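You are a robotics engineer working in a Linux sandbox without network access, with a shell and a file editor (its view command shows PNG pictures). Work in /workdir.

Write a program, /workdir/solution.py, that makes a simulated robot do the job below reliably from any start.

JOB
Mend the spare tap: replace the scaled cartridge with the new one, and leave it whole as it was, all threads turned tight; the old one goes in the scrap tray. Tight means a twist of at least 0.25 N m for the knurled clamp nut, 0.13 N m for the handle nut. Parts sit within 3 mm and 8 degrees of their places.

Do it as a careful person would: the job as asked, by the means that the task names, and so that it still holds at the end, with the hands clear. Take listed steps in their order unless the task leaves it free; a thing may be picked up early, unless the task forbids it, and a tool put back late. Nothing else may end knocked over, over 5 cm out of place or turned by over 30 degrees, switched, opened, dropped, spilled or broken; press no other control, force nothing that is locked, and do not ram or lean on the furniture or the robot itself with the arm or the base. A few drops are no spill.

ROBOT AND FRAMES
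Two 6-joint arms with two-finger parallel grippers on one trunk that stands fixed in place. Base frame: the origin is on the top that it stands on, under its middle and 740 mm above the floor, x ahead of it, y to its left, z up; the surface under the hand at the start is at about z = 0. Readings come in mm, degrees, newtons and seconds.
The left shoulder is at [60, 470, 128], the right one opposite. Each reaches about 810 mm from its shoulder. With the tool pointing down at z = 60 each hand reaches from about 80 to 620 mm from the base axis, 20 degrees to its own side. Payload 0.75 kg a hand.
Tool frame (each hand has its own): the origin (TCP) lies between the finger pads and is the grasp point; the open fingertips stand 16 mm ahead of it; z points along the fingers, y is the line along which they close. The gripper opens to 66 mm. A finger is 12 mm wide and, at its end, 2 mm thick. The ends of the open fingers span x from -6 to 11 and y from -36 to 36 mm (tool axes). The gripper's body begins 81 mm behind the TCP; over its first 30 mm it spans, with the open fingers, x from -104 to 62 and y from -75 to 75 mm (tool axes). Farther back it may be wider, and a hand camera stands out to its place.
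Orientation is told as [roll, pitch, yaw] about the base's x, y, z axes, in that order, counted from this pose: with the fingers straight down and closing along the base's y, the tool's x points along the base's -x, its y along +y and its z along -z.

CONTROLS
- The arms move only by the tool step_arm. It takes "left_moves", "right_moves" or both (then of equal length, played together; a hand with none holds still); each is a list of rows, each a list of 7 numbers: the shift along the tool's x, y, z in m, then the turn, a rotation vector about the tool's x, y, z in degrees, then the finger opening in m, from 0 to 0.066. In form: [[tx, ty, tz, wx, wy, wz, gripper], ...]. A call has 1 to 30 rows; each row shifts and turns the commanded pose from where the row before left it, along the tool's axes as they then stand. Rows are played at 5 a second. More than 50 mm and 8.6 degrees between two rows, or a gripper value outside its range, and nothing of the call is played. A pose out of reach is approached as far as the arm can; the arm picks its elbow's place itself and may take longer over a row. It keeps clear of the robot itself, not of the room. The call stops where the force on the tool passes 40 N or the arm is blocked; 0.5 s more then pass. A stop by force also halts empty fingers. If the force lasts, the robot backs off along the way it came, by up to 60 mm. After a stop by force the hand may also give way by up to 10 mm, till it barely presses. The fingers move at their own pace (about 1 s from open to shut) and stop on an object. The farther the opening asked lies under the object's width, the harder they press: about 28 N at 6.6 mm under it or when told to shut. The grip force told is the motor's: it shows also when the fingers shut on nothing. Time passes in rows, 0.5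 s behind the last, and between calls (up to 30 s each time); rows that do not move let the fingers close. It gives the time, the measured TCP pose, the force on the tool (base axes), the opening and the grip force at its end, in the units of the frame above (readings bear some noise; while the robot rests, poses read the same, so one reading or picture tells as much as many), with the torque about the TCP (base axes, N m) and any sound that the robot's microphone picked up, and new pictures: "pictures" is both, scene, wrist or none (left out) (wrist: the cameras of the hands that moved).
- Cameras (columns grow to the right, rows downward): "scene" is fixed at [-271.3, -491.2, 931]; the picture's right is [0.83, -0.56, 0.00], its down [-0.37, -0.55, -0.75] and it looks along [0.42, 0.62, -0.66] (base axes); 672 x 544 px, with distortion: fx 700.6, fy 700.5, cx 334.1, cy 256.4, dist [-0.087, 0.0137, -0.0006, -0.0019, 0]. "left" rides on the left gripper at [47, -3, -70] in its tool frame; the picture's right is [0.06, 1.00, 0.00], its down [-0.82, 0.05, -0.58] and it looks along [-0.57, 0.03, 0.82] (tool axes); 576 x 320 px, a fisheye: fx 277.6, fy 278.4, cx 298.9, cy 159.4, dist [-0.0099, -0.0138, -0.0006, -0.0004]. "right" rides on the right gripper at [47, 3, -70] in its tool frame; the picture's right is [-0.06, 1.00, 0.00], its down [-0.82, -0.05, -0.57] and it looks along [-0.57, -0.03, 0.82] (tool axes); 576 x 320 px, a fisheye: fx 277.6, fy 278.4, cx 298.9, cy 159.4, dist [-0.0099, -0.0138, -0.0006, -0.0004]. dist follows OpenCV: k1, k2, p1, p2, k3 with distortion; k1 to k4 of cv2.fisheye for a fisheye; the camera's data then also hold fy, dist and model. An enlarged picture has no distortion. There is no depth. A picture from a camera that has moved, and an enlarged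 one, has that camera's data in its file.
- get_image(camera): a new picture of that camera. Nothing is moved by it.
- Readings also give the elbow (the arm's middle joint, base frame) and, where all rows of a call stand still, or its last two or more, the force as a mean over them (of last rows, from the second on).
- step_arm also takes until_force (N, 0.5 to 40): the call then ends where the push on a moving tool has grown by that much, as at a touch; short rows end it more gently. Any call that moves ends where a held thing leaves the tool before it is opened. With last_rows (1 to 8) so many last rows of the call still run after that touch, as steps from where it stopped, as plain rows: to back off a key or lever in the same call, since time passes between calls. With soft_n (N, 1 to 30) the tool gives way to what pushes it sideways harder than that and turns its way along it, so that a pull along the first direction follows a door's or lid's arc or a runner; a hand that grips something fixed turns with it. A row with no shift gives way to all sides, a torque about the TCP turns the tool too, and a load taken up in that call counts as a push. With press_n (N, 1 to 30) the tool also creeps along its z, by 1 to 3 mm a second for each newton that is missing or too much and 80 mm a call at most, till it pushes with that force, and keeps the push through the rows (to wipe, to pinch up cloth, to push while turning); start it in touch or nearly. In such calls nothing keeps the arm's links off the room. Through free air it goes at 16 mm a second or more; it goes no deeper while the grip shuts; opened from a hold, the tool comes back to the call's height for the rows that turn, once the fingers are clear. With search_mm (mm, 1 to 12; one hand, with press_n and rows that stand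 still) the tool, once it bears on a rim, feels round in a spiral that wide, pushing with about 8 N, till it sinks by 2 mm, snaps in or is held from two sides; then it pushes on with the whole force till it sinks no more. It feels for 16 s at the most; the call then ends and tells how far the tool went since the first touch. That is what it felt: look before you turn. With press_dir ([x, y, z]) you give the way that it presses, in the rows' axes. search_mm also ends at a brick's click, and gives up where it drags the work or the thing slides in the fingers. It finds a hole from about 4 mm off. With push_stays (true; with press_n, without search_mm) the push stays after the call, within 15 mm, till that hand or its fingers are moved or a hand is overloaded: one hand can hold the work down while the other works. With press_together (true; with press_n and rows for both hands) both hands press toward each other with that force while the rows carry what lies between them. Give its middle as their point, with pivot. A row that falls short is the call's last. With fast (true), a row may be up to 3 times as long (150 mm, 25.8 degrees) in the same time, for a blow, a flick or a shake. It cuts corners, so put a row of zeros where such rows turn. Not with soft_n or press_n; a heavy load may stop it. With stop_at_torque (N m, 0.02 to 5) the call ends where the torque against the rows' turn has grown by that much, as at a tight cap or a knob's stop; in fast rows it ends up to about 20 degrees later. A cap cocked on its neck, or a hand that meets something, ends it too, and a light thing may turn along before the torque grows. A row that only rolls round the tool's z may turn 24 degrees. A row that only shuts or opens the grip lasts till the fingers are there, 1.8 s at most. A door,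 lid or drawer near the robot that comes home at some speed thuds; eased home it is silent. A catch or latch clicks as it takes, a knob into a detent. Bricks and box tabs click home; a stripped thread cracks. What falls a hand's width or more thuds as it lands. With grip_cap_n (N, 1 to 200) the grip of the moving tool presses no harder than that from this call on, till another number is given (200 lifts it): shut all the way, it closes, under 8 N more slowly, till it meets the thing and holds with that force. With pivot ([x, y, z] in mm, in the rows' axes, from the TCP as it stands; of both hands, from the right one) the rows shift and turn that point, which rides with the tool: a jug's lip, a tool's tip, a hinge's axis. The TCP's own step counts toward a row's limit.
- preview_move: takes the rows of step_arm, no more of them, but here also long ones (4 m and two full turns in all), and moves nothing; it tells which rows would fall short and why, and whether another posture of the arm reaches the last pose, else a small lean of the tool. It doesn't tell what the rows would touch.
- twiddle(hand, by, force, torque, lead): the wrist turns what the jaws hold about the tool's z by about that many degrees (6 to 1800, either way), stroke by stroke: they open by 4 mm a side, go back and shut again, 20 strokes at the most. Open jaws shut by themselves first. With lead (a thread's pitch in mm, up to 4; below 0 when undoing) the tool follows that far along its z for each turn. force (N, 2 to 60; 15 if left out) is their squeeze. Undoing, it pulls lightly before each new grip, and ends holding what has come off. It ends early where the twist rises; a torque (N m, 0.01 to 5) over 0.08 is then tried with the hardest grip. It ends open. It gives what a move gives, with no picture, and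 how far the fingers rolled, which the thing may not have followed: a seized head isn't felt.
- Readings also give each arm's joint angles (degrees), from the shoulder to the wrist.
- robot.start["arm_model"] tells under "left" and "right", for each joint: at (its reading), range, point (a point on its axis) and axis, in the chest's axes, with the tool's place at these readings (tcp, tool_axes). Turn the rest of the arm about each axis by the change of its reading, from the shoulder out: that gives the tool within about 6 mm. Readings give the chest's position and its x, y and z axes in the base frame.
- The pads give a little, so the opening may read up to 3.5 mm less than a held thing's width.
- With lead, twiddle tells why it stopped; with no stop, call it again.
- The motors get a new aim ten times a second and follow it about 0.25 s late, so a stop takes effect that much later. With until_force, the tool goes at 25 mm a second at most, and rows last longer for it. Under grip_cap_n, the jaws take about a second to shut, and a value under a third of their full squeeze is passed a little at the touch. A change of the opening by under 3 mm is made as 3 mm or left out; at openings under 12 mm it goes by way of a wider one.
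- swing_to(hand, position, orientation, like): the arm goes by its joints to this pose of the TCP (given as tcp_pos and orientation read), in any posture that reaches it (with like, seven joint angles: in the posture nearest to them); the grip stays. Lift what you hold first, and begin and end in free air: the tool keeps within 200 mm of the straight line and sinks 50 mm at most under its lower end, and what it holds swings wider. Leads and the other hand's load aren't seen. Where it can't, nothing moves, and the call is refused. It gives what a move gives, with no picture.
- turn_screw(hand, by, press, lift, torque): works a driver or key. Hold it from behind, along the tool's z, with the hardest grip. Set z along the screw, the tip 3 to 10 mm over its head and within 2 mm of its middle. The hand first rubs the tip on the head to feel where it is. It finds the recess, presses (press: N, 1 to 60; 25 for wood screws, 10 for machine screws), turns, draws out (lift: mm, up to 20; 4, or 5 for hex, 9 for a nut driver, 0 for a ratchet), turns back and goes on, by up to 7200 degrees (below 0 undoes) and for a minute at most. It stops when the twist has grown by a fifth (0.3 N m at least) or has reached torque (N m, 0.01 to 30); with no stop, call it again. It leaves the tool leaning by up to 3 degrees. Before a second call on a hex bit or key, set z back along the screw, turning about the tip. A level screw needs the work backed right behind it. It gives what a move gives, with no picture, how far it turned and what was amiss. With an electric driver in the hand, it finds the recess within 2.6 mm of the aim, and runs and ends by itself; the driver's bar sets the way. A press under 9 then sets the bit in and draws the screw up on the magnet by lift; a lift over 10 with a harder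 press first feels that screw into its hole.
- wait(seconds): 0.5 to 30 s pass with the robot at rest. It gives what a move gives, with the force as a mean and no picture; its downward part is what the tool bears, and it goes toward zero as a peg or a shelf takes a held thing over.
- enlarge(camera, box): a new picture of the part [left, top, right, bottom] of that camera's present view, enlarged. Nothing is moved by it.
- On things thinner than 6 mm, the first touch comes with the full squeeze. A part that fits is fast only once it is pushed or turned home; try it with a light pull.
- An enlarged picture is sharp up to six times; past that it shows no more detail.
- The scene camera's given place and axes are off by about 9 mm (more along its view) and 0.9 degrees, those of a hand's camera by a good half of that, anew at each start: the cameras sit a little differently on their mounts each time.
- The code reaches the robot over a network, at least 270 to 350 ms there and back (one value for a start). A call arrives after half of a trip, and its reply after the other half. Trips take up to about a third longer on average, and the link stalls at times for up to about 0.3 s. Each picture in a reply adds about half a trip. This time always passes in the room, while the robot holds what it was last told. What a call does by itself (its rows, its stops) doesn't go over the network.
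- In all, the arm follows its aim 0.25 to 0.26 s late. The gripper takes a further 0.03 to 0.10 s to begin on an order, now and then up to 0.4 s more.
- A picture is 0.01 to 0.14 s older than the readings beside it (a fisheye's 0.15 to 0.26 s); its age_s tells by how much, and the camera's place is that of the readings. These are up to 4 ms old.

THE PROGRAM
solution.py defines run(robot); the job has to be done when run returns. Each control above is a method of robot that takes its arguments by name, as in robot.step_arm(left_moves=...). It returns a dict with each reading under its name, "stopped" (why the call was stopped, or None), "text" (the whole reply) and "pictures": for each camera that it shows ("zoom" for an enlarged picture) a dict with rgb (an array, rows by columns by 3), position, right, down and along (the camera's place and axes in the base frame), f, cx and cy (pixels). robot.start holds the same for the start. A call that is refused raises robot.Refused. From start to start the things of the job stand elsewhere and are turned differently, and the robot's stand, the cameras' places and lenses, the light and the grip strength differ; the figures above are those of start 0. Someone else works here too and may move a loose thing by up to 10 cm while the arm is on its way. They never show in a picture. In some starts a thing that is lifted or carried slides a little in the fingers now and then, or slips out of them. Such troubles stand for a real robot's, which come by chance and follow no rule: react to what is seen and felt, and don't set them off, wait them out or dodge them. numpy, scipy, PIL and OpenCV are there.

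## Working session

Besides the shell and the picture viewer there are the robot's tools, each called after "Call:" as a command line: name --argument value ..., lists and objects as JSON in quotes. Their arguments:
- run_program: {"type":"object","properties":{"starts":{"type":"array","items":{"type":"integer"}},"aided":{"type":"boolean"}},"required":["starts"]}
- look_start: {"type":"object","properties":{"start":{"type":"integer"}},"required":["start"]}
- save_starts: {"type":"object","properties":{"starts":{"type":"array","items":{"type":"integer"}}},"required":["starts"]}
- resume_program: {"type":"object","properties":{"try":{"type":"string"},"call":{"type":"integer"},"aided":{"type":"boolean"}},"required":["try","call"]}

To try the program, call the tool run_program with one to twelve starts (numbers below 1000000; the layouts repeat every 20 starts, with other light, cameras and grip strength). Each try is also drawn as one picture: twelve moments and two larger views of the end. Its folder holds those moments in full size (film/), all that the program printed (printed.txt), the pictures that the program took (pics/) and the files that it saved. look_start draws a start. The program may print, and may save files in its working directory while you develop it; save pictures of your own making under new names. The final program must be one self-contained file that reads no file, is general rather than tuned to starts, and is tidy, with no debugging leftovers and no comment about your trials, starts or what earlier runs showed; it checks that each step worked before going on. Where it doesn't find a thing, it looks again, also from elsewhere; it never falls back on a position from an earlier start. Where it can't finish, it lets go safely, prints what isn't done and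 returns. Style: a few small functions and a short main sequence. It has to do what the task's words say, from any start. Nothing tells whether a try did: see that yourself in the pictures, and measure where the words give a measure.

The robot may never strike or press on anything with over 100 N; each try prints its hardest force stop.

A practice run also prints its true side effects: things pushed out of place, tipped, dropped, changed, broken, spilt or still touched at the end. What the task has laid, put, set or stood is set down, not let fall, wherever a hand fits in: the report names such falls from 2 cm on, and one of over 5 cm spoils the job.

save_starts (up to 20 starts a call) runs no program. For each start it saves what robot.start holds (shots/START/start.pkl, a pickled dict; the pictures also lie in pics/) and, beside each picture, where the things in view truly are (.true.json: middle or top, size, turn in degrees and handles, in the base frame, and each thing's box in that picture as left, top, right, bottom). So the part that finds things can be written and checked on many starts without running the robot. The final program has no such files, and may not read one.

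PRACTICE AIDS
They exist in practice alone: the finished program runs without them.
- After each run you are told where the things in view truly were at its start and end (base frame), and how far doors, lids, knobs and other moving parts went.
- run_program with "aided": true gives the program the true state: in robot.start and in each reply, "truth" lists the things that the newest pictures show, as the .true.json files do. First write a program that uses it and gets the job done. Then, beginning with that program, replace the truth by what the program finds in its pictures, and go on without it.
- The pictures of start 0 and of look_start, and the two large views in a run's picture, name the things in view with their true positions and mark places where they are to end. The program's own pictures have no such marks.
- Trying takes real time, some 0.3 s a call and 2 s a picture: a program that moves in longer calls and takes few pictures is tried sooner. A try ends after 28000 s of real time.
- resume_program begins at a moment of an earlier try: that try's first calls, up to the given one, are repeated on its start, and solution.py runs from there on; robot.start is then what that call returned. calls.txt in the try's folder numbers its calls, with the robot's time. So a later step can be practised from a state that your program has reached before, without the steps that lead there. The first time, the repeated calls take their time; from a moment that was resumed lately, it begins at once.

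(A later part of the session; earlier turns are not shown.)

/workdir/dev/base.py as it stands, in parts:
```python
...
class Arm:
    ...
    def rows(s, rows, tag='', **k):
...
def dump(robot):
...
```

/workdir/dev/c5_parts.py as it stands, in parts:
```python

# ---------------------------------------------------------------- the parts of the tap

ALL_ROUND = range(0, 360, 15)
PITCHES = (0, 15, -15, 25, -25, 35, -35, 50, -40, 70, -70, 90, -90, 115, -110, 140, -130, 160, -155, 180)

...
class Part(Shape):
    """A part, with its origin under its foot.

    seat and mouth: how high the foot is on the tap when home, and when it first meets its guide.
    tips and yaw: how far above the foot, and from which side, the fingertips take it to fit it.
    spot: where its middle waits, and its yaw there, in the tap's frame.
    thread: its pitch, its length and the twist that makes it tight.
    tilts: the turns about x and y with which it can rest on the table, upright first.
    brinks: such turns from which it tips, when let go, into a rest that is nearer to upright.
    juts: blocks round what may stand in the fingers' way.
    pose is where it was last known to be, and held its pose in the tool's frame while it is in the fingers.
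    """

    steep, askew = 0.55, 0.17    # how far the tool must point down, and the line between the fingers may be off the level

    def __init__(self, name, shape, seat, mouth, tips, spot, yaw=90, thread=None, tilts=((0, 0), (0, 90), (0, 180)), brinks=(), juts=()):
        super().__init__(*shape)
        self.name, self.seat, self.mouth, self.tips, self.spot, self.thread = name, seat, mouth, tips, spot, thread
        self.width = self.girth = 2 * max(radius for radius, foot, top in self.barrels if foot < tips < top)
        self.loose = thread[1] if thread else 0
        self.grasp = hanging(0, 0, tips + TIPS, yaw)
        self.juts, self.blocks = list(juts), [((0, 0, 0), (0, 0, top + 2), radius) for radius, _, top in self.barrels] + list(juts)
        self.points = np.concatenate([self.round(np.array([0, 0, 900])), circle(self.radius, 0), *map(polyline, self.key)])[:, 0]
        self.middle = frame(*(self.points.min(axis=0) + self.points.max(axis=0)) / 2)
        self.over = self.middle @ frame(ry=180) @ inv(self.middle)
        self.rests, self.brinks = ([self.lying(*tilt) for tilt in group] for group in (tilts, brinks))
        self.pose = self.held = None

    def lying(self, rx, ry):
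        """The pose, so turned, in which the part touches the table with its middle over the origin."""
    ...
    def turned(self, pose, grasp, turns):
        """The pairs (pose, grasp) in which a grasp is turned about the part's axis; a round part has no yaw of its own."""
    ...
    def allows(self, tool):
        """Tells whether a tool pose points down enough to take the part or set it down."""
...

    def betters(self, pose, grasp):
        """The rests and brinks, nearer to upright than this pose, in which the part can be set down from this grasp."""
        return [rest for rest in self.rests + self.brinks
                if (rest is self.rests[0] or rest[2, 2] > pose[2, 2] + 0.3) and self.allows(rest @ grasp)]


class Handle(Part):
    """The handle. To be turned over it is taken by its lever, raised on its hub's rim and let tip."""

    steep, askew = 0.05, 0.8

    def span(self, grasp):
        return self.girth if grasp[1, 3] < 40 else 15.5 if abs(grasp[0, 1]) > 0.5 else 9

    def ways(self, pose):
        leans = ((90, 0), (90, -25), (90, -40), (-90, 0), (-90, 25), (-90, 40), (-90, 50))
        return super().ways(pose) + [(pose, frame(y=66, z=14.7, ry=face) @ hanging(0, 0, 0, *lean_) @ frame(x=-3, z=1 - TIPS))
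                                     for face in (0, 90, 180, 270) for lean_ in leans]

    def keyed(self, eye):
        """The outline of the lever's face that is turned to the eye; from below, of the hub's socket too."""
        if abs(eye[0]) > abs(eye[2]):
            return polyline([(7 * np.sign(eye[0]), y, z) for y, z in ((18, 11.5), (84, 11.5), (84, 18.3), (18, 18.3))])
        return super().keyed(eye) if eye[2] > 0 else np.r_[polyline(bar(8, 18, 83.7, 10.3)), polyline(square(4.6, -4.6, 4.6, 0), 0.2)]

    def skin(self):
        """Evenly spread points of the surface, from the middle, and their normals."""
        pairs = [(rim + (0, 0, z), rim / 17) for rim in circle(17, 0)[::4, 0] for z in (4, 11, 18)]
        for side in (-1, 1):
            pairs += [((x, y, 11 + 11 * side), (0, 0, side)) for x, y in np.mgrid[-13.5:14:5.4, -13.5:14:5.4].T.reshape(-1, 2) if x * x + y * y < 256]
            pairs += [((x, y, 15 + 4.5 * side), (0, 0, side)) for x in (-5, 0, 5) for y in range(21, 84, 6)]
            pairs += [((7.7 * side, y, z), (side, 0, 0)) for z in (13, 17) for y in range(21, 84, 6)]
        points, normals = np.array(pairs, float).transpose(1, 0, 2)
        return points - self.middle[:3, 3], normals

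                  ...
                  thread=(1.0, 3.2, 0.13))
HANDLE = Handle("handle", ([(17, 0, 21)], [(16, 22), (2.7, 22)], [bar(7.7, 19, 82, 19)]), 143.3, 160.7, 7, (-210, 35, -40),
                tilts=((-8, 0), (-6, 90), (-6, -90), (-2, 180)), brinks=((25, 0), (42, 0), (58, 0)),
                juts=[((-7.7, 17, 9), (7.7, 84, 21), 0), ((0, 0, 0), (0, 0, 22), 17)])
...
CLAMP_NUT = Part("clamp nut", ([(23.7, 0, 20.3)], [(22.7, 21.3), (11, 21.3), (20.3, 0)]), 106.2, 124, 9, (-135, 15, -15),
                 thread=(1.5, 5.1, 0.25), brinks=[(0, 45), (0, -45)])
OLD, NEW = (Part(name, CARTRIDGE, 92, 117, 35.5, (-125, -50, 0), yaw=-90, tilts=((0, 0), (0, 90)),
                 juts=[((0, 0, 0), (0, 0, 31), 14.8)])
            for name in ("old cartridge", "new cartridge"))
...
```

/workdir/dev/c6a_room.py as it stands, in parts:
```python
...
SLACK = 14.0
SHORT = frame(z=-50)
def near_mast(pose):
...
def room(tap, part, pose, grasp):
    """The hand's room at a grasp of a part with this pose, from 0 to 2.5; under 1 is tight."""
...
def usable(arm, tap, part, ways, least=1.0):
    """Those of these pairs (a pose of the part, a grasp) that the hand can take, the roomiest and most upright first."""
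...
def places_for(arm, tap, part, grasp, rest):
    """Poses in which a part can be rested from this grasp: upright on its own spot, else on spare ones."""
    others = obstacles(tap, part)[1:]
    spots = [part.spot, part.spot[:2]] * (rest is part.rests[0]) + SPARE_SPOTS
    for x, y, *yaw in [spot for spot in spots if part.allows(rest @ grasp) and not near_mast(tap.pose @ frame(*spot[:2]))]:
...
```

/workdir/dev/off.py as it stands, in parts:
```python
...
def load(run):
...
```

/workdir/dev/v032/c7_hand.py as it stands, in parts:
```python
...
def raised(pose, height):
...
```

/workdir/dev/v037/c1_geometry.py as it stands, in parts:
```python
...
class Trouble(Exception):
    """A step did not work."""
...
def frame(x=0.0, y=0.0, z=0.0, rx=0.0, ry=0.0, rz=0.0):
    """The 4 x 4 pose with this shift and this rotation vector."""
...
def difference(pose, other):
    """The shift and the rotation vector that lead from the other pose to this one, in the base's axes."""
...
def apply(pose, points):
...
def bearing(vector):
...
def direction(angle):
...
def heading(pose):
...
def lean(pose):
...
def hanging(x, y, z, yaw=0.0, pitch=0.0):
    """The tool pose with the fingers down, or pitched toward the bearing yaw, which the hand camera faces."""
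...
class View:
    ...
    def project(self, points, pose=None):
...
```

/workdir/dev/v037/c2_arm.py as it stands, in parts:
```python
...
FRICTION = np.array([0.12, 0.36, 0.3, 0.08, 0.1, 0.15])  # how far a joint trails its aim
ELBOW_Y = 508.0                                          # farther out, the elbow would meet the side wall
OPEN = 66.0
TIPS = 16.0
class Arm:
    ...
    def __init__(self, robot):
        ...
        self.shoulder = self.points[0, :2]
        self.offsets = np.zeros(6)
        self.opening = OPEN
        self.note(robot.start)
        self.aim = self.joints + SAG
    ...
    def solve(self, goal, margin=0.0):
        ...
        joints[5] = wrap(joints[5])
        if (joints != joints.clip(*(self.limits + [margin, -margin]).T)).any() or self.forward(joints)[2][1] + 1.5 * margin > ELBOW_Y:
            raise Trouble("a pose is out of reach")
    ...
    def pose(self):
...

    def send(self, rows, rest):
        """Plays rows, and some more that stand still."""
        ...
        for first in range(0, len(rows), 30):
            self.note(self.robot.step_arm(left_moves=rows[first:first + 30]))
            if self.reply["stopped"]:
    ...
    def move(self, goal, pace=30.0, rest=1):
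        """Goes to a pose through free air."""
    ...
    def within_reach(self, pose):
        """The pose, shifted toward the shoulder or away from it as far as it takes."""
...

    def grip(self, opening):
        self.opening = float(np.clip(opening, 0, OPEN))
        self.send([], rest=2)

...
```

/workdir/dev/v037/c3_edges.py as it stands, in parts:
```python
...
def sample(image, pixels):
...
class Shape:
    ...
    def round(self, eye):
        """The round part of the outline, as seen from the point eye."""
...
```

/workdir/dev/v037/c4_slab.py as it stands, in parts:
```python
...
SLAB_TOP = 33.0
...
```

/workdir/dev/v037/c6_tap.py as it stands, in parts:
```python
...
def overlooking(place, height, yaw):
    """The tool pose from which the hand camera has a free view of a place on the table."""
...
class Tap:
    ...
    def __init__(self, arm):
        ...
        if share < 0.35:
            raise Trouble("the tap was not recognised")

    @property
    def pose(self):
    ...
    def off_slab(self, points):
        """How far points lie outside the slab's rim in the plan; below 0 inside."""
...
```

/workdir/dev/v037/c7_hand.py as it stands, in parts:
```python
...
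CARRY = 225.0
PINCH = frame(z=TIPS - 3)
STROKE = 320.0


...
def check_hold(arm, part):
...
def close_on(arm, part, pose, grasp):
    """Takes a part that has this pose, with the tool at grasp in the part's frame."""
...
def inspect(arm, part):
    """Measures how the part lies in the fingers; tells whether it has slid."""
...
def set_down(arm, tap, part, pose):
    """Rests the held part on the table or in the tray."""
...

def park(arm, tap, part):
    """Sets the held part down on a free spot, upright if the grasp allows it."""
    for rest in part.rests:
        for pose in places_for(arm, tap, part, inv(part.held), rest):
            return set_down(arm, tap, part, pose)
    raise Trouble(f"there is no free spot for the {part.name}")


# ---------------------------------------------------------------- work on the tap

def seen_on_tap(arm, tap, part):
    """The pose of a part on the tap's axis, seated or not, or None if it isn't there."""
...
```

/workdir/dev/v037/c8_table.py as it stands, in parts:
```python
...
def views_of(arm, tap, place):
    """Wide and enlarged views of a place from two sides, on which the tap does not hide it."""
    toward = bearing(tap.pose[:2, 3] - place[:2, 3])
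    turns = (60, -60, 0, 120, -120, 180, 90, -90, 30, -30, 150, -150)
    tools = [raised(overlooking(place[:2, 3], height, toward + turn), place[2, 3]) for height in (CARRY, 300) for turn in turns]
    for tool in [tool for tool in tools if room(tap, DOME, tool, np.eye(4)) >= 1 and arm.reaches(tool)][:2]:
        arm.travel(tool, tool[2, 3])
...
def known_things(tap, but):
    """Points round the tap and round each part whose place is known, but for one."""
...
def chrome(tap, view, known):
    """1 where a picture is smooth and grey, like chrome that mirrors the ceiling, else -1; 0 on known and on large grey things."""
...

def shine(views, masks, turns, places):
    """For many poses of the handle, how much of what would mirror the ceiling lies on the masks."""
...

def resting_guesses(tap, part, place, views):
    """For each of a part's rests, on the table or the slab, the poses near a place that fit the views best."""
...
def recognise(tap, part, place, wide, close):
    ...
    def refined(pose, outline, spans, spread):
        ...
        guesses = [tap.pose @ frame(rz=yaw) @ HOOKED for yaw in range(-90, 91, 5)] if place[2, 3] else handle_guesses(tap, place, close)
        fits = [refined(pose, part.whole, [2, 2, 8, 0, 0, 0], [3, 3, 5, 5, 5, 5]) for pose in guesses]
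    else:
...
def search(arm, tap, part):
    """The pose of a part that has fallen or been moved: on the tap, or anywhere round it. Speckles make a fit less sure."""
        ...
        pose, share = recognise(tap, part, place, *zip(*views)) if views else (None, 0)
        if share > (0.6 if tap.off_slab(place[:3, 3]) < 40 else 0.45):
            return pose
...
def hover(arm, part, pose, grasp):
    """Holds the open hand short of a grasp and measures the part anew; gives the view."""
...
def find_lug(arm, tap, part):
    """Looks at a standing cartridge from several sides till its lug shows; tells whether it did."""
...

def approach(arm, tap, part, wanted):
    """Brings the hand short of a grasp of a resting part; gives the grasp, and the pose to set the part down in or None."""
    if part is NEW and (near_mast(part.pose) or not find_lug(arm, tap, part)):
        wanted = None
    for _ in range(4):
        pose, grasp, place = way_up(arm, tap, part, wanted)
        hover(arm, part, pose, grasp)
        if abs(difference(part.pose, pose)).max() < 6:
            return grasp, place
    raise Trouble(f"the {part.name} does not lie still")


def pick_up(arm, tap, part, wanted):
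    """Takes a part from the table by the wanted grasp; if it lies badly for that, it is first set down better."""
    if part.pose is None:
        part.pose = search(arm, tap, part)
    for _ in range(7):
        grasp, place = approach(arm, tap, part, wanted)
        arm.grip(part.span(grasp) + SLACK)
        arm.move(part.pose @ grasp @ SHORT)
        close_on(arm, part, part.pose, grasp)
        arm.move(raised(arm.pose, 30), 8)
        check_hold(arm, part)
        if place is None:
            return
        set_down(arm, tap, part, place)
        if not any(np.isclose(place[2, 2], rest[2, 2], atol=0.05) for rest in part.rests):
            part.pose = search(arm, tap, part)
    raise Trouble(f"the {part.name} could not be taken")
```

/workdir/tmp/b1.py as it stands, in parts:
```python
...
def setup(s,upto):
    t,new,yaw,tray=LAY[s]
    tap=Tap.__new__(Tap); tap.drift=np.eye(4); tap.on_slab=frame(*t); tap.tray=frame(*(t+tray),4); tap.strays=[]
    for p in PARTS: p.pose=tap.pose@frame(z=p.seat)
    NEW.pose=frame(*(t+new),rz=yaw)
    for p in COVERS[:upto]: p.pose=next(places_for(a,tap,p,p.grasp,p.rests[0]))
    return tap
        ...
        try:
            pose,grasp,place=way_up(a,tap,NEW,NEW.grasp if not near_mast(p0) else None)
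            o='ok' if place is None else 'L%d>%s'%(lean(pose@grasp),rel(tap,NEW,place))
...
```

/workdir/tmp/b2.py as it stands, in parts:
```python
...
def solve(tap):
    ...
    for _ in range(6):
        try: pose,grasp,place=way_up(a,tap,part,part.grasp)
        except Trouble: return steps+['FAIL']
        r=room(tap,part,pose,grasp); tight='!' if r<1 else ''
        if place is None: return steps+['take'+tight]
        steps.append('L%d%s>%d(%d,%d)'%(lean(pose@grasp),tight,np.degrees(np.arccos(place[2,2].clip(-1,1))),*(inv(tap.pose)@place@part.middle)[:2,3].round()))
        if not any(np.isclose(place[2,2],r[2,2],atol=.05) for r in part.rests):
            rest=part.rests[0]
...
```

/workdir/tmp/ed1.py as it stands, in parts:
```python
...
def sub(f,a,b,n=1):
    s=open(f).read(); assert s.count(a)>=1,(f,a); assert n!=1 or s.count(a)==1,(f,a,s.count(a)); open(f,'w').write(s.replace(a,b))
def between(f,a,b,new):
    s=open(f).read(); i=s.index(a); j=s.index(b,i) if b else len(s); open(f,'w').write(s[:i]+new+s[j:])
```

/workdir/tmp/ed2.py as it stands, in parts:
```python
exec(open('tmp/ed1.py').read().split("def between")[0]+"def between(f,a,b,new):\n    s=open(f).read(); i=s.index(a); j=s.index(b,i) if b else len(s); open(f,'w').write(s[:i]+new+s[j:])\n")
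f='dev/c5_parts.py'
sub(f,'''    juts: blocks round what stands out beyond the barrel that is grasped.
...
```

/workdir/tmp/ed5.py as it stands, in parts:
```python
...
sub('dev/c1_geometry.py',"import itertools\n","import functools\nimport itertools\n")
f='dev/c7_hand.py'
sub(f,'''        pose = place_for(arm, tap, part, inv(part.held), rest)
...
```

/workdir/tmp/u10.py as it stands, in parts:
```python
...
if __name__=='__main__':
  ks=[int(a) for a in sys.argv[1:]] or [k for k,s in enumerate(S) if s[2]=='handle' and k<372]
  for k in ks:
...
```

```bash
cd /workdir
cat > tmp/mks.py <<'E'
exec(open('/workdir/dev/off.py').read())
import re
S=pickle.load(open('tmp/samples.pkl','rb')); print(len(S))
have={s[0] for s in S}
for d in sorted(glob.glob('runs/'+sys.argv[1]+'_*')):
    run=d.split('/')[1]
    if run in have: continue
    st,log,K=pickle.load(open(d+'/log.pkl','rb'))
    seen=[]
    for i,(name,T,place,wide,close) in enumerate(K.get('recognise',[])):
        rel=(inv(T)@place)[:3,3].round()
        if any(norm(rel-x)<4 for x in seen): continue
        seen.append(rel); S.append((run,i,name,T,place,[v[1:] for v in wide],[v[1:] for v in close])); print(len(S)-1,run,name,rel,len(close),end=' | ')
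    print()
pickle.dump(S,open('tmp/samples.pkl','wb'))
E
python3 tmp/mks.py 037; ls -la tmp/samples.pkl
```

```text
408
408 037_start40 handle [-171.   19.    0.] 2 | 409 037_start40 handle [-99.  21.   0.] 2 | 410 037_start40 handle [-149.  -19.    0.] 2 | 
411 037_start41 handle [  0.  15. 130.] 2 | 412 037_start41 handle [-68.  40.   2.] 2 | 413 037_start41 handle [-113.   57.    2.] 2 | 414 037_start41 handle [-101.   56.    2.] 2 | 415 037_start41 handle [-94.  -2.   2.] 2 | 416 037_start41 handle [-179.   54.    2.] 2 | 417 037_start41 handle [-210.  122.    2.] 2 | 418 037_start41 handle [-143.   66.    2.] 2 | 419 037_start41 handle [-155.  114.    2.] 2 | 
420 037_start42 handle [ -0.  15. 130.] 2 | 421 037_start42 handle [-88.  40.   1.] 2 | 422 037_start42 handle [-129.   86.    1.] 2 | 
423 037_start43 handle [-166.   57.    1.] 2 | 424 037_start43 handle [-88.  33.   1.] 2 | 425 037_start43 handle [-86.  45.   1.] 2 | 426 037_start43 handle [ -0.  15. 130.] 2 | 427 037_start43 handle [-83.  42.   1.] 2 | 428 037_start43 handle [-79.  73.   1.] 2 | 429 037_start43 handle [12. 65.  1.] 2 | 430 037_start43 handle [-91.  19.   1.] 2 | 431 037_start43 handle [-86.  28.   1.] 2 | 432 037_start43 handle [  70. -152.    1.] 2 | 433 037_start43 handle [-86.  53.   1.] 2 | 434 037_start43 handle [13. 69.  1.] 2 | 435 037_start43 handle [  74. -153.    1.] 2 | 
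436 037_start44 handle [ -0.  15. 130.] 2 | 437 037_start44 handle [-72.  66.  -0.] 2 | 438 037_start44 handle [14. 69. -0.] 2 | 
439 037_start45 handle [ -0.  15. 130.] 2 | 440 037_start45 handle [-30.  48.   1.] 2 | 441 037_start45 handle [-239.   78.    1.] 1 | 442 037_start45 handle [ -11. -210.    2.] 2 | 443 037_start45 handle [-252.  -97.    2.] 2 | 444 037_start45 handle [-281. -112.    2.] 2 | 445 037_start45 handle [  86. -165.    1.] 2 | 446 037_start45 handle [ 101. -218.    2.] 1 | 447 037_start45 handle [-258. -121.    2.] 1 | 448 037_start45 handle [-165. -134.    2.] 2 | 449 037_start45 handle [-143. -127.    2.] 2 | 
-rw-r--r-- 1 agent agent 1346664160 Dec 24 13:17 tmp/samples.pkl
```

```bash
cd /workdir && python3 - <<'E'
import pickle
S=pickle.load(open('tmp/samples.pkl','rb'))
keep=[0,21,57,76,176,242,243,250,272,274,324,409,410,412,413,414,415,417,418,419,422,424,425,427,428,430,431,433,441]+[408,416,421,423,429,432,437,438,440,442,445,448]
pickle.dump({k:S[k] for k in keep},open('tmp/hs.pkl','wb'))
E
sed -i "s#tmp/samples.pkl#tmp/hs.pkl#; s/or \[k for k,s in enumerate(S) if s\[2\]=='handle' and k<372\]/or list(S)/" tmp/u10.py
python3 tmp/u10.py > tmp/before.txt 2>&1 &
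cat > tmp/ed3.py <<'E'
exec(open('tmp/ed1.py').read().split("def between")[0]+"def between(f,a,b,new):\n    s=open(f).read(); i=s.index(a); j=s.index(b,i) if b else len(s); open(f,'w').write(s[:i]+new+s[j:])\n")
f='dev/c2_arm.py'
sub(f,'''    def send(self, rows, rest):''','''    def send(self, rows, rest, **options):''')
sub(f,'''left_moves=rows[first:first + 30]))''','''left_moves=rows[first:first + 30], **options))''')
sub(f,'''    def grip(self, opening):
        self.opening = float(np.clip(opening, 0, OPEN))
        self.send([], rest=2)''','''    def grip(self, opening, force=200):
        self.opening = float(np.clip(opening, 0, OPEN))
        self.send([], rest=2, grip_cap_n=force)''')
f='dev/c5_parts.py'
sub(f,'''ALL_ROUND = range(0, 360, 15)
''','''PINCH = frame(z=TIPS - 3)
ALL_ROUND = range(0, 360, 15)
''')
sub('dev/c7_hand.py','PINCH = frame(z=TIPS - 3)\n','')
between(f,'    def betters(self','class Handle','''    def hung(self, pose, grasp):
        """What a grasp becomes if the part is to swing down in the fingers, else None."""

    def betters(self, pose, grasp):
        """The rests and brinks, nearer to upright than this pose, in which the part can be set down from this grasp."""
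        return [rest for rest in self.stances if (rest is self.rests[0] or rest[2, 2] > pose[2, 2] + 0.3) and self.allows(rest @ grasp)]


''')
sub(f,'''        self.pose = self.held = None
''','''        self.stances = sorted(self.rests + self.brinks, key=lambda rest: -rest[2, 2])
        self.pose = self.held = None
''')
between(f,'class Handle(Part):','    def keyed','''class Handle(Part):
    """The handle. To be turned upright, it is let hang by its lever, stood on its hub's rim and let tip."""

    steep, askew = 0.4, 0.85

    def span(self, grasp):
        return self.girth if grasp[1, 3] < 40 else 18 if abs(grasp[0, 1]) > 0.5 else 9

    def ways(self, pose):
        levers = [frame(y=72, z=14.7, ry=face) @ hanging(0, 0, 0, -90, pitch) @ frame(x=-3, z=3 - TIPS - 0.08 * pitch)
                  for face in (0, 90, 180, 270) for pitch in (0, 25)]
        return super().ways(pose) + [(pose, grasp) for grasp in levers]

    def hung(self, pose, grasp):
        if grasp[1, 3] > 40 and pose[2, 2] < 0.5:
            return grasp @ PINCH @ frame(ry=np.degrees(np.arcsin(pose[2, 1])) - 68) @ inv(PINCH)

''')
sub(f,'brinks=((25, 0), (42, 0), (58, 0))','brinks=((20, 0), (32, 0), (44, 0), (56, 0))')
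E
python3 tmp/ed3.py; sed -n '/^def way_up/,$p' dev/c6a_room.py
```

```text
def way_up(arm, tap, part, wanted):
    """A pose and grasp for taking a resting part. If the wanted grasp is barred, also a pose to set the part down in:
    one nearer to upright, else one from which it can be brought nearer to upright.
    """
    for least in (1.0, 0.3):
        for turns in () if wanted is None else ([0], (15, -15) if part.key else ALL_ROUND):
            for pose, grasp in usable(arm, tap, part, part.turned(part.pose, wanted, turns), least):
                return pose, grasp, None
        ways = list(usable(arm, tap, part, part.ways(part.pose), least))
        choices = sorted([(rest, *way) for way in ways for rest in part.betters(*way)], key=lambda choice: -round(choice[0][2, 2], 1))
        for rest, pose, grasp in choices[:20]:
            for place in places_for(arm, tap, part, grasp, rest):
                return pose, grasp, place
        for (pose, grasp), rest in itertools.product(ways[:4], part.rests[1:]):
            for place in places_for(arm, tap, part, grasp, rest):
                if any(usable(arm, tap, part, [way for way in part.ways(place) if part.betters(*way)], 1.1)):
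                    return pose, grasp, place
    raise Trouble(f"the {part.name} lies where the hand cannot take it")
```

```bash
cd /workdir && cat > tmp/ed.py <<'E'
def sub(f,a,b,n=1):
    f='/workdir/dev/'+f; s=open(f).read(); assert s.count(a)>=1,(f,a); assert n!=1 or s.count(a)==1,(f,a,s.count(a)); open(f,'w').write(s.replace(a,b))
def between(f,a,b,new):
    f='/workdir/dev/'+f; s=open(f).read(); i=s.index(a); j=s.index(b,i) if b else len(s); open(f,'w').write(s[:i]+new+s[j:])
E
cat > tmp/ed4.py <<'E'
exec(open('tmp/ed.py').read())
f='c5_parts.py'
between(f,'    def hung(self','class Handle','''    def carried(self, _, grasp):
        """What a grasp of the part in some pose becomes once the part is lifted."""
        return grasp

    def best_stance(self, pose, grasp):
        """How upright, from -1 to 1, the part can be set down if it is taken so."""
        return max([rest[2, 2] for rest in self.stances if self.allows(rest @ self.carried(pose, grasp))], default=-1)


''')
between(f,'    def hung(self','    def keyed','''    def carried(self, pose, grasp):
        droop = 68 - np.degrees(np.arcsin(pose[2, 1]))
        return grasp @ PINCH @ frame(ry=-droop) @ inv(PINCH) if grasp[1, 3] > 40 and pose[2, 2] < 0.5 else grasp

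''')
sub(f,'''        self.rests, self.brinks = ([self.lying(*tilt) for tilt in group] for group in (tilts, brinks))
        self.stances = sorted(self.rests + self.brinks, key=lambda rest: -rest[2, 2])
''','''        self.rests = [self.lying(*tilt) for tilt in tilts]
        self.stances = sorted(self.rests + [self.lying(*tilt) for tilt in brinks], key=lambda rest: -rest[2, 2])
''')
sub(f,"brinks: such turns from which it tips, when let go, into a rest that is nearer to upright.","brinks: such turns from which it tips upright when let go.")
f='c6a_room.py'
between(f,'def way_up',None,'''def resting_place(arm, tap, part, grasp):
    """The pose in which to set down a part that is held so, or None: upright if possible, else so that it can be taken better."""
    for rest in part.stances:
        for place in places_for(arm, tap, part, grasp, rest):
            ways = (way for way in part.ways(place) if part.best_stance(*way) > rest[2, 2] + 0.3)
            if rest[2, 2] > 0.5 or any(usable(arm, tap, part, ways, 1.1)):
                return place


def way_up(arm, tap, part, wanted):
    """A pose and grasp for taking a resting part, and whether that is the wanted grasp or one to set the part down better with."""
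    for least in (1.0, 0.3):
        for turns in () if wanted is None else ([0], (15, -15) if part.key else ALL_ROUND):
            for pose, grasp in usable(arm, tap, part, part.turned(part.pose, wanted, turns), least):
                return pose, grasp, True
        ways = sorted(usable(arm, tap, part, part.ways(part.pose), least), key=lambda way: -round(part.best_stance(*way), 1))
        places = [(resting_place(arm, tap, part, part.carried(*way)), way) for way in ways[:10]]
        for _, way in sorted([pair for pair in places if pair[0] is not None], key=lambda pair: -round(pair[0][2, 2], 1)):
            return *way, False
    raise Trouble(f"the {part.name} lies where the hand cannot take it")
''')
f='c7_hand.py'
between(f,'def park(','# ------','''def park(arm, tap, part):
    """Sets the held part down on a free spot, upright if the grasp allows it."""
    pose = resting_place(arm, tap, part, inv(part.held))
    if pose is None:
        raise Trouble(f"there is no free spot for the {part.name}")
    set_down(arm, tap, part, pose)
    if not any(np.isclose(pose[2, 2], rest[2, 2], atol=0.02) for rest in part.rests):
        part.pose = search(arm, tap, part)


''')
f='c8_table.py'
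between(f,'def approach(',None,'''def approach(arm, tap, part, wanted):
    """Brings the hand short of a grasp of a resting part; gives the grasp, and whether it is the wanted one."""
    if part is NEW and (near_mast(part.pose) or not find_lug(arm, tap, part)):
        wanted = None
    for _ in range(4):
        pose, grasp, good = way_up(arm, tap, part, wanted)
        hover(arm, part, pose, grasp)
        if abs(difference(part.pose, pose)).max() < 6:
            return grasp, good
    raise Trouble(f"the {part.name} does not lie still")


def lift(arm, part, grasp):
    """Raises a part that has just been taken; one that is to swing down in the fingers is pinched lightly meanwhile."""
    carried = part.carried(part.pose, grasp)
    if carried is grasp:
        arm.move(raised(arm.pose, 30), 8)
    else:
        arm.grip(0, force=1.5)
        arm.move(arm.within_reach(raised(arm.pose, 110)), 5)
        arm.grip(0)
        part.held = inv(carried)
        inspect(arm, part)
    check_hold(arm, part)


def pick_up(arm, tap, part, wanted):
    """Takes a part from the table by the wanted grasp; if it lies badly for that, it is first set down better."""
    if part.pose is None:
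        part.pose = search(arm, tap, part)
    for _ in range(7):
        grasp, good = approach(arm, tap, part, wanted)
        arm.grip(part.span(grasp) + SLACK)
        arm.move(part.pose @ grasp @ SHORT)
        close_on(arm, part, part.pose, grasp)
        lift(arm, part, grasp)
        if good:
            return
        park(arm, tap, part)
    raise Trouble(f"the {part.name} could not be taken")
''')
E
python3 tmp/ed4.py; python3 - <<'E'
s=open('/workdir/tmp/b2.py').read()
s=s.replace("try: pose,grasp,place=way_up(a,tap,part,part.grasp)","try: pose,grasp,good=way_up(a,tap,part,part.grasp)")
s=s.replace("        if place is None: return steps+['take'+tight]","        if good: return steps+['take'+tight]\n        g=part.carried(pose,grasp); place=resting_place(a,tap,part,g); tight+='h'*(g is not grasp)+'/%d'%lean(place@g)")
s=s.replace("atol=.05","atol=.02").replace("C[(k,","C[(int(k),")
open('/workdir/tmp/b2.py','w').write(s)
s=open('/workdir/tmp/b1.py').read()
s=s.replace("pose,grasp,place=way_up(a,tap,NEW,NEW.grasp if not near_mast(p0) else None)","pose,grasp,good=way_up(a,tap,NEW,NEW.grasp if not near_mast(p0) else None); place=None if good else resting_place(a,tap,NEW,grasp)")
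open('/workdir/tmp/b1.py','w').write(s)
E
timeout 550 python3 tmp/b2.py HANDLE 36 1
```

```text
16 rest 1 slab (-53,-39,y163) L31h/58>32(-150,-20) take 0s
19 rest 0 slab (-63,-63,y94) L22/22>7(-210,35) take 0s
0 rest 3 slab (-62,104,y-7) L48/48>178(-150,-20) L1h/66>44(-150,-20) take 4s
14 rest 3      (-191,-14,y100) L26h/53>32(-150,-20) take 3s
14 rest 2      (-172,13,y-129) L6!h/59>32(-150,-20) take 1s
9 rest 3      (-159,-9,y-122) L48/48>178(-150,-20) L48/48>178(-150,-20) L48/48>178(-150,-20) L48/48>178(-150,-20) L48/48>178(-150,-20) L48/48>178(-150,-20) LOOP 22s
5 rest 0      (-25,-130,y-61) take 0s
6 rest 0 slab (14,-51,y135) L33/32>7(-210,35) take 1s
10 rest 0 slab (-61,84,y38) FAIL 1s
1 rest 0 slab (-49,-55,y93) L32/32>7(-210,35) take 1s
1 rest 1 slab (-2,-83,y-149) FAIL 0s
9 rest 3      (-162,-197,y161) L1h/66>44(-150,-20) take 2s
11 rest 1      (-120,-100,y102) L6h/59>32(-150,-20) take 0s
6 rest 3      (-116,1,y28) L21/21>178(-150,-20) L1h/66>44(-150,-20) take 4s
18 rest 0      (-133,67,y106) take 0s
1 rest 3      (-27,-171,y-135) L1/1>178(-150,-20) L1h/66>44(-150,-20) take 5s
16 rest 2 slab (-59,-50,y142) L6!h/59>32(-150,-20) take 1s
15 rest 1      (-134,51,y75) L6h/59>32(-150,-20) take 1s
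7 rest 1      (30,-91,y-70) FAIL 1s
14 rest 2      (-164,13,y10) FAIL 1s
17 rest 3      (-118,-24,y-169) L48/48>178(-150,-20) L48/48>178(-150,-20) L48/48>178(-150,-20) L48/48>178(-150,-20) L48/48>178(-150,-20) L48/48>178(-150,-20) LOOP 19s
9 rest 2 slab (-75,-17,y56) L6!h/59>32(-150,-20) take 1s
13 rest 2 slab (-63,60,y99) L31h/58>32(-150,-20) take 0s
12 rest 2      (-131,-60,y-17) FAIL 1s
4 rest 3      (-72,-162,y-22) L1/1>178(-150,-20) L1h/66>44(-150,-20) take 5s
17 rest 0      (-153,62,y34) take 0s
5 rest 1 slab (-20,-60,y78) L31!h/58>32(-150,-20) take 2s
13 rest 0      (-109,50,y33) FAIL 2s
17 rest 3      (-237,248,y41) L48/48>177(-150,-20) L48/48>177(-150,-20) L48/48>177(-150,-20) L48/48>177(-150,-20) L48/48>177(-150,-20) L48/48>177(-150,-20) LOOP 18s
2 rest 0 slab (28,-36,y-30) L28/28>7(-210,35) take 1s
0 rest 2      (-113,35,y9) FAIL 0s
9 rest 0      (-151,-18,y-19) take 0s
18 rest 1      (-103,53,y180) L6!h/59>32(-150,-20) take 0s
11 rest 0 slab (-29,-23,y-137) L42/42>7(-210,35) take 2s
18 rest 0      (-152,-3,y132) take 0s
9 rest 0 slab (-46,-51,y25) L18/18>7(-210,35) take 1s
[((0, False, 'FAIL'), 1), ((0, False, 'take'), 5), ((0, True, 'FAIL'), 1), ((0, True, 'take'), 6), ((1, False, 'FAIL'), 1), ((1, False, 'take'), 3), ((1, True, 'FAIL'), 1), ((1, True, 'take'), 2), ((2, False, 'FAIL'), 3), ((2, False, 'take'), 1), ((2, True, 'take'), 3), ((3, False, 'LOOP'), 3), ((3, False, 'take'), 5), ((3, True, 'take'), 1)]
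```

```bash
cd /workdir && cat > tmp/ed5.py <<'E'
exec(open('tmp/ed.py').read())
f='c5_parts.py'
sub(f,"brinks: such turns from which it tips upright when let go.","stances: those with which it is set down, if they differ; from the slanted ones it tips upright when let go.")
sub(f,"brinks=(), juts","stances=(), juts")
sub(f,'''        self.rests = [self.lying(*tilt) for tilt in tilts]
        self.stances = sorted(self.rests + [self.lying(*tilt) for tilt in brinks], key=lambda rest: -rest[2, 2])
''','''        self.rests, self.stances = ([self.lying(*tilt) for tilt in group] for group in (tilts, stances or tilts))
''')
sub(f,'brinks=((20, 0), (32, 0), (44, 0), (56, 0))','stances=((-8, 0), (20, 0), (32, 0), (44, 0), (56, 0), (-2, 180))')
sub(f,'brinks=[(0, 45), (0, -45)]','stances=((0, 0), (0, 45), (0, -45), (0, 90), (0, 180))')
sub('c6a_room.py','(rest is part.rests[0])','(rest is part.stances[0])')
E
python3 tmp/ed5.py; sed -i 's/p.rests\[0\]/p.stances[0]/' tmp/b1.py; cat > tmp/b5.py <<'E'
__name__='x'; exec(open('tmp/b1.py').read())
part=HANDLE
for s,k,x,y,yaw,on in ((14,2,-164,13,10,0),(12,2,-131,-60,-17,0),(0,2,-113,35,9,0),(7,1,30,-91,-70,0),(13,0,-109,50,33,0),(1,1,-2,-83,-149,1),(10,0,-61,84,38,1)):
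    tap=setup(s,1); p=tap.pose@frame(x,y,33*on,rz=yaw)@part.rests[k]; out=[]
    for _,g in part.ways(p)[-8:]:
        if part.allows(p@g):
            try: j=a.solve(p@g).round()
            except Trouble: j=None
            out.append('%.1f %s'%(room(tap,part,p,g),j))
    print(s,'NEW',rel(tap,NEW,NEW.pose),out)
E
python3 tmp/b5.py; cat tmp/before.txt | grep -v grey
```

```text
14 NEW (-122,-171,y169) ['2.5 [ 81. -14. 149.  -0.  39.   1.]', '2.5 None']
12 NEW (-155,-18,y31) ['0.0 [ 74.   9. 122.   5.  45. -36.]', '0.0 [ 63.   2. 138.  53.  26. -90.]']
0 NEW (-201,-132,y-1) ['0.9 [ 64. -15. 150.   3.  39. -19.]', '2.5 None']
7 NEW (-58,-177,y81) ['0.0 [  49.   40.   69.    6.   73. -113.]', '0.0 [  40.   51.   53.   26.   92. -123.]']
13 NEW (-105,-156,y175) ['1.3 [ 73.  -9. 145.  -4.  36.  19.]', '2.5 [ 83. -18. 162. -68.  15.  89.]']
1 NEW (-158,-129,y-101) ['0.6 None', '2.5 None']
10 NEW (-91,-121,y-152) ['2.5 [ 40. -18. 145.   2.  45. -14.]', '2.5 None']
0 [ 33. 270.] R48 0.63 [ 38. 260.  12.] [-99.  -3.  -3.] 8s
21 [132. 136.] R49 0.55 [137. 134.  12.] [-5. -4. -3.] 8s
57 [-47.  68.] R21 0.59 [-56.  64.  49.] [-161.   -6.  -92.] 6s
76 [-55.  62.] R19 0.52 [-58.  64.  47.] [-159.    1.  -94.] 7s
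176 [-197.  -29.] R32 0.62 [-205.  -33.   14.] [112.  -3. -90.] 6s
242 [ 60. 103.] R43 0.72 [ 56. 126.  33.] [-25. -36.  -5.] 8s
243 [ 55. 129.] R44 0.68 [ 55. 125.  33.] [-26. -36.  -7.] 9s
250 [ 52. 120.] R44 0.69 [ 55. 125.  34.] [-25. -37.  -4.] 10s
272 [41. 79.] R49 0.62 [44. 76. 44.] [-2. -9.  2.] 9s
274 [44. 76.] R48 0.62 [44. 76. 44.] [-3. -7.  2.] 9s
324 [ 23. 309.] R49 0.62 [ 22. 310.  11.] [-19.  -4. 180.] 9s
409 [-99.  21.] R45 0.63 [-94.  31.  10.] [ -7.  -6. 179.] 9s
410 [-149.  -19.] R44 0.71 [-141.  -52.   15.] [ 119.   -2. -179.] 9s
412 [-68.  40.] R50 0.53 [-111.   58.   11.] [-4. -7. 11.] 9s
413 [-113.   57.] R46 0.56 [-111.   59.    6.] [-4. -6.  1.] 9s
414 [-101.   56.] R13 0.20 [-105.   16.   42.] [-24.  57.  87.] 8s
415 [-94.  -2.] R45 0.59 [-80. -11.  31.] [-107.   25.    7.] 8s
417 [-210.  122.] R46 0.65 [-217.  124.    9.] [154.  -7.   2.] 7s
418 [-143.   66.] R41 0.41 [-160.  118.    9.] [145.  -4.   8.] 8s
419 [-155.  114.] R46 0.58 [-162.  117.   10.] [144.  -5.   1.] 7s
422 [-129.   86.] R46 0.72 [-132.   85.   11.] [124.  -4. 179.] 8s
```

```bash
cd /workdir && sleep 100; grep -v grey tmp/before.txt | tail -21; cat > tmp/ed6.py <<'E'
exec(open('tmp/ed.py').read())
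f='c8_table.py'
between(f,'def shine(','def resting_guesses','''def shine(tap, views, masks, turns, places):
    """For many turns and places of the handle on the ground: how much of what would mirror the ceiling lies on the masks.

    Sets the height of each place.
    """
    points, normals = (vectors @ turns.as_matrix().transpose(0, 2, 1) for vectors in HANDLE.skin())
    places[:, 2] = (SLAB_TOP * (tap.off_slab(points + places[:, None]) < -2) - points[..., 2]).max(axis=1)
    total = 0
    for view, mask in zip(views, masks):
        rays = (places - view.pose[:3, 3]) / norm(places - view.pose[:3, 3], axis=1, keepdims=True)
        facing = np.maximum(0, -(normals * rays[:, None]).sum(axis=2))
        total += (sample(mask, view.project(points + places[:, None])) * facing * (rays[:, 2:] + 2 * facing * normals[..., 2] > 0.1)).sum(axis=1)
    return total / len(views)


def handle_guesses(tap, place, views):
    """The handle can lie or lean anyhow: a swarm of poses climbs onto the chrome in the views; gives the best few."""
    masks = [np.pad(chrome(tap, view, known_things(tap, HANDLE))[1:-1, 1:-1], 1) for view in views]
    chance = np.random.default_rng(0)
    turns = Rotation.from_euler("ZXY", chance.uniform(-1, 1, (6000, 3)) * [180, 45, 180], degrees=True)
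    places = place[:3, 3] + chance.uniform(-25, 25, (6000, 3))
    for size in np.geomspace(6, 0.5, 8):
        blurred = [cv2.GaussianBlur(mask, (0, 0), 2 * size + 2) for mask in masks]
        scores = shine(tap, views, blurred, turns, places)
        for _ in range(int(24 / size ** 0.7)):
            swing, roll, shift = chance.normal(0, size, (3, *places.shape)) * [[[0.025] * 3], [[0, 0.07, 0]], [[0.7] * 3]]
            tried, moved = Rotation.from_rotvec(swing) * turns * Rotation.from_rotvec(roll), places + shift
            found = shine(tap, views, blurred, tried, moved)
            better = found > scores
            turns[better], places[better], scores[better] = tried[better], moved[better], found[better]
        best = np.argsort(-scores)[:max(6, len(scores) // 3)]
        turns, places = turns[best], places[best]
    poses = [frame(*place, *turn.as_rotvec(degrees=True)) @ inv(HANDLE.middle) for place, turn in zip(places, turns)]
    return [rested(tap, HANDLE, pose @ over) for pose, score in zip(poses, scores[best]) if score > 12 for over in (np.eye(4), HANDLE.over)]


def rested(tap, part, pose):
    """The nearest pose in which a part lies flat on the table or the slab; over the slab's rim, the pose itself."""
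    off = tap.off_slab(apply(pose, part.points))
    if off.min() < -2 and off.max() > 0:
        return pose
    rest = max(part.rests, key=lambda rest: rest[2, :3] @ pose[2, :3])
    return frame(*(pose @ part.middle)[:2, 3], SLAB_TOP * (off.max() <= 0), rz=heading(pose)) @ rest


''')
sub(f,'refined(pose, part.whole, [2, 2, 8, 0, 0, 0], [3, 3, 5, 5, 5, 5])','refined(pose, part.whole, [3, 3, 3, 0, 0, 0], [3, 3, 2, 3, 3, 5])')
E
python3 tmp/ed6.py; python3 tmp/u10.py 2>&1 | grep -v grey > tmp/after.txt; cat tmp/after.txt
```

```text
422 [-129.   86.] R46 0.72 [-132.   85.   11.] [124.  -4. 179.] 8s
424 [-88.  33.] R17 0.53 [-83.  40.  14.] [-14. -14.  89.] 8s
425 [-86.  45.] R20 0.63 [-83.  41.  16.] [-14.  -2. -89.] 7s
427 [-83.  42.] R18 0.63 [-83.  42.  14.] [-13.  -9.  90.] 7s
428 [-79.  73.] R14 0.38 [-78.  43.  20.] [-16. -26.  56.] 7s
430 [-91.  19.] R12 0.47 [-85.  42.  16.] [-15. -13. 107.] 5s
431 [-86.  28.] R12 0.40 [-89.  28.  50.] [-8. 57. 90.] 6s
433 [-86.  53.] R15 0.48 [-86.  27.  49.] [-19.  59.  99.] 6s
441 [-239.   78.] R32 0.61 [-242.   84.    8.] [ 84.  -2. -99.] 3s
408 [-171.   19.] R6 0.00 None 5s
416 [-179.   54.] R10 0.00 None 6s
421 [-88.  40.] R6 0.00 None 4s
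423 [-166.   57.] R0 0.00 None 5s
429 [12. 65.] R1 0.00 None 5s
432 [  70. -152.] R0 0.00 None 5s
437 [-72.  66.] R1 0.00 None 5s
438 [14. 69.] R1 0.00 None 5s
440 [-30.  48.] R2 0.00 None 5s
442 [ -11. -210.] R7 0.00 None 6s
445 [  86. -165.] R0 0.00 None 5s
448 [-165. -134.] R8 0.00 None 5s
0 [ 33. 270.] R45 0.66 [ 38. 260.  10.] [-100.   -8.   -1.] 10s
21 [132. 136.] R49 0.61 [136. 134.   8.] [-3. -9.  3.] 8s
57 [-47.  68.] R21 0.63 [-55.  63.  50.] [-161.   -7.  -87.] 8s
76 [-55.  62.] R23 0.68 [-55.  63.  47.] [-161.   -7.  -89.] 8s
176 [-197.  -29.] R30 0.64 [-205.  -34.   15.] [113.  -6. -90.] 8s
242 [ 60. 103.] R42 0.66 [ 55. 125.  33.] [-25. -37.  -3.] 8s
243 [ 55. 129.] R44 0.69 [ 55. 125.  34.] [-25. -37.  -4.] 8s
250 [ 52. 120.] R44 0.64 [ 55. 125.  32.] [-26. -37.  -2.] 9s
272 [41. 79.] R49 0.65 [44. 76. 44.] [-2. -9.  2.] 9s
274 [44. 76.] R47 0.65 [44. 76. 43.] [-3. -9.  0.] 8s
324 [ 23. 309.] R49 0.63 [ 22. 310.  11.] [ -20.   -4. -179.] 10s
409 [-99.  21.] R43 0.75 [-94.  31.  12.] [  -8.   -3. -179.] 9s
410 [-149.  -19.] R46 0.75 [-141.  -52.   14.] [ 119.   -4. -179.] 9s
412 [-68.  40.] R47 0.58 [-110.   58.   10.] [-5. -7. -0.] 10s
413 [-113.   57.] R43 0.68 [-111.   58.   11.] [-4. -7.  1.] 8s
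414 [-101.   56.] R13 0.13 [-101.   14.   15.] [-37.  -6.  90.] 8s
415 [-94.  -2.] R43 0.62 [-80. -11.  30.] [-106.   21.    4.] 8s
417 [-210.  122.] R44 0.67 [-217.  124.    9.] [155.  -8.  -0.] 8s
418 [-143.   66.] R42 0.53 [-161.  115.   11.] [144.  -8.  -1.] 9s
419 [-155.  114.] R45 0.59 [-162.  117.   10.] [143.  -7.   2.] 11s
422 [-129.   86.] R46 0.72 [-133.   85.   12.] [124.  -3. 180.] 8s
424 [-88.  33.] R18 0.50 [-83.  40.  17.] [-15.  -6. -89.] 8s
425 [-86.  45.] R21 0.65 [-83.  42.  16.] [-14.  -6. -88.] 8s
427 [-83.  42.] R19 0.63 [-83.  42.  17.] [-15.  -6. -90.] 9s
428 [-79.  73.] R14 0.54 [-84.  42.  19.] [-13.  -5. -89.] 9s
430 [-91.  19.] R12 0.22 [-97.  -4.  13.] [156.  -6. -91.] 8s
431 [-86.  28.] R13 0.62 [-83.  42.  18.] [-13.  -6. -90.] 9s
433 [-86.  53.] R14 0.58 [-83.  42.  18.] [-15.  -6. -89.] 7s
441 [-239.   78.] R29 0.65 [-242.   80.   17.] [ 82.  -2. -90.] 5s
408 [-171.   19.] R4 0.00 None 6s
416 [-179.   54.] R6 0.00 None 7s
421 [-88.  40.] R6 0.00 None 7s
423 [-166.   57.] R0 0.00 None 6s
429 [12. 65.] R1 0.00 None 7s
432 [  70. -152.] R0 0.00 None 6s
437 [-72.  66.] R1 0.00 None 7s
438 [14. 69.] R2 0.00 None 6s
440 [-30.  48.] R2 0.00 None 6s
442 [ -11. -210.] R5 0.00 None 6s
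445 [  86. -165.] R0 0.00 None 6s
448 [-165. -134.] R6 0.00 None 6s
```

```bash
cd /workdir && cat > tmp/ed7.py <<'E'
exec(open('tmp/ed.py').read())
f='c8_table.py'
between(f,'    toward = bearing(tap.pose[:2, 3] - place','    for tool in [tool','''    yaws = bearing(tap.pose[:2, 3] - place[:2, 3]) + np.array([60, -60, 0, 120, -120, 180, 90, -90, 30, -30, 150, -150])
    tools = [raised(overlooking(place[:2, 3] - back * direction(yaw), height, yaw), place[2, 3])
             for height, back in ((CARRY, 0), (300, 0), (CARRY, 90)) for yaw in yaws]
''')
sub(f,"if share > (0.6 if tap.off_slab(place[:3, 3]) < 40 else 0.45):","if share > (0.6 if part is not HANDLE and tap.off_slab(place[:3, 3]) < 40 else 0.47):")
sub('c2_arm.py','''ELBOW_Y = 508.0                                          # farther out, the elbow would meet the side wall
''','')
sub('c2_arm.py','> ELBOW_Y:','> self.elbow_limit:')
sub('c2_arm.py','''        self.offsets = np.zeros(6)
''','''        self.offsets = np.zeros(6)
        self.elbow_limit = 508.0    # in y: farther out, the elbow may meet the side wall
''')
sub('c6_tap.py','''            raise Trouble("the tap was not recognised")
''','''            raise Trouble("the tap was not recognised")
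        arm.elbow_limit = max(arm.elbow_limit, self.pose[1, 3] + 335)
''')
sub('c5_parts.py','(-210, 35, -40)','(-205, 25, -40)')
E
python3 tmp/ed7.py; sed -i 's/    tap=Tap.__new__(Tap); tap.drift=np.eye(4); tap.on_slab=frame(\*t);/    a.elbow_limit=max(508,t[1]+335); tap=Tap.__new__(Tap); tap.drift=np.eye(4); tap.on_slab=frame(*t);/' tmp/b1.py; python3 tmp/b1.py & timeout 500 python3 tmp/b2.py HANDLE 36 1 | grep -E "FAIL|LOOP|rest 3"; wait; grep -B12 "not recognised" runs/037_start41/out.txt | cut -c1-150
```

```text
0 rest 3 slab (-62,104,y-7) L48/48>178(-150,-20) L1h/66>44(-150,-20) take 2s
14 rest 3      (-191,-14,y100) L26h/53>32(-150,-20) take 2s
9 rest 3      (-159,-9,y-122) L1/1>178(-150,-20) L26h/53>32(-150,-20) take 3s
1 rest 1 slab (-2,-83,y-149) FAIL 0s
9 rest 3      (-162,-197,y161) L1h/66>44(-150,-20) take 1s
6 rest 3      (-116,1,y28) L21/21>178(-150,-20) L1h/66>44(-150,-20) take 2s
1 rest 3      (-27,-171,y-135) L1/1>178(-150,-20) L1h/66>44(-150,-20) take 3s
7 rest 1      (30,-91,y-70) FAIL 0s
17 rest 3      (-118,-24,y-169) L18/18>178(-150,-20) L1h/66>44(-150,-20) take 3s
12 rest 2      (-131,-60,y-17) FAIL 0s
4 rest 3      (-72,-162,y-22) L1/1>178(-150,-20) L1h/66>44(-150,-20) take 4s
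13 rest 0      (-109,50,y33) FAIL 3s
17 rest 3      (-237,248,y41) L38/38>178(-150,-20) L26h/53>32(-150,-20) take 5s
[((0, False, 'FAIL'), 1), ((0, False, 'take'), 5), ((0, True, 'take'), 7), ((1, False, 'FAIL'), 1), ((1, False, 'take'), 3), ((1, True, 'FAIL'), 1), ((1, True, 'take'), 2), ((2, False, 'FAIL'), 1), ((2, False, 'take'), 3), ((2, True, 'take'), 3), ((3, False, 'take'), 8), ((3, True, 'take'), 1)]
0 (-205,25,y-40)r2.5/j133 (-135,15,y-15)r2.5/j148 ['L25>(-125,-50,y0)s6', 'L25>(-125,-50,y45)s6', 'L25>(-125,-50,y60)s6'] 3.7s
1 (-205,25,y-40)r2.5/j133 (-135,15,y-15)r2.5/j150 ['L14>(-125,-50,y0)s5', 'L14>(-125,-50,y60)s5', 'L14>(-125,-50,y75)s4'] 4.0s
2 (-205,25,y-40)r2.5/j120 (-135,15,y-15)r2.5/j138 ['L0>(-125,-50,y0)s6'] 5.2s
3 (-205,25,y-40)r2.5/j133 (-135,15,y-15)r2.5/j150 ['ok'] 0.1s
4 (-205,25,y-40)r2.5/j133 (-135,15,y-15)r2.5/j150 ['L0>(-125,-50,y0)s5'] 6.1s
5 (-205,25,y-40)r2.5/j133 (-135,15,y-15)r2.5/j148 ['L0>(-125,-50,y0)s6', 'ok'] 1.8s
6 (-205,25,y-40)r2.5/j133 (-135,15,y-15)r2.5/j150 ['L0>(-125,-50,y0)s5'] 8.5s
7 (-205,25,y-40)r2.5/j123 (-135,15,y-15)r2.5/j142 ['ok'] 0.1s
8 (-205,25,y-40)r2.5/j133 (-135,15,y-15)r2.5/j148 ['ok'] 0.1s
9 (-205,25,y-40)r2.5/j120 (-135,15,y-15)r2.5/j138 ['ok'] 0.1s
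10 (-205,25,y-40)r2.5/j120 (-135,15,y-15)r2.5/j138 ['ok'] 0.1s
11 (-205,25,y-40)r2.5/j123 (-135,15,y-15)r2.5/j142 ['L35>(-125,-50,y0)s6', 'L35>(-125,-50,y75)s6', 'L35>(-125,-50,y90)s6'] 18.6s
12 (-205,25,y-40)r1.7/j133 (-130,40,y105)r2.5/j-91 ['ok'] 0.1s
13 (-205,25,y-40)r2.5/j133 (-135,15,y-15)r2.5/j150 ['L0>(-125,-50,y0)s5'] 6.2s
14 (-205,25,y-40)r2.5/j133 (-135,15,y-15)r2.5/j148 ['L0>(-125,-50,y0)s6'] 5.5s
15 (-205,25,y-40)r2.5/j133 (-135,15,y-15)r2.5/j150 ['ok'] 0.1s
16 (-205,25,y-40)r2.5/j133 (-135,15,y-15)r2.5/j148 ['L0>(-125,-50,y0)s6'] 5.7s
17 (-205,25,y-40)r2.5/j133 (-135,15,y-15)r2.5/j150 ['ok'] 0.1s
18 (-205,25,y-40)r2.5/j133 (-135,15,y-15)r2.5/j150 ['L15>(-125,-50,y0)s5', 'L15>(-125,-50,y105)s5', 'L15>(-125,-50,y90)s5'] 5.1s
19 (-205,25,y-40)r2.5/j133 (-135,15,y-15)r2.1/j150 ['L0>(-125,-50,y0)s5'] 5.7s
find_slab -> [305.59 213.  ] n 4 t 5
fit_mount -> True n 5 t 5
 fit 0 tap off [ -6.53 -13.69   0.22   0.07   0.02 176.09] share 0.30
sight -> [299.05 199.74   0.38  -0.05   0.43 176.13] n 26 t 72
sight -> [299.09 199.58   0.04  -0.36  -0.07 176.17] n 30 t 84
sight -> [298.91 199.48  -0.42   0.14   0.   176.08] n 33 t 89
 fit 1 tap off [ 0.01 -0.   -0.2   0.   -0.    0.  ] share 0.28
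Mishap: the tap was not recognised.
```

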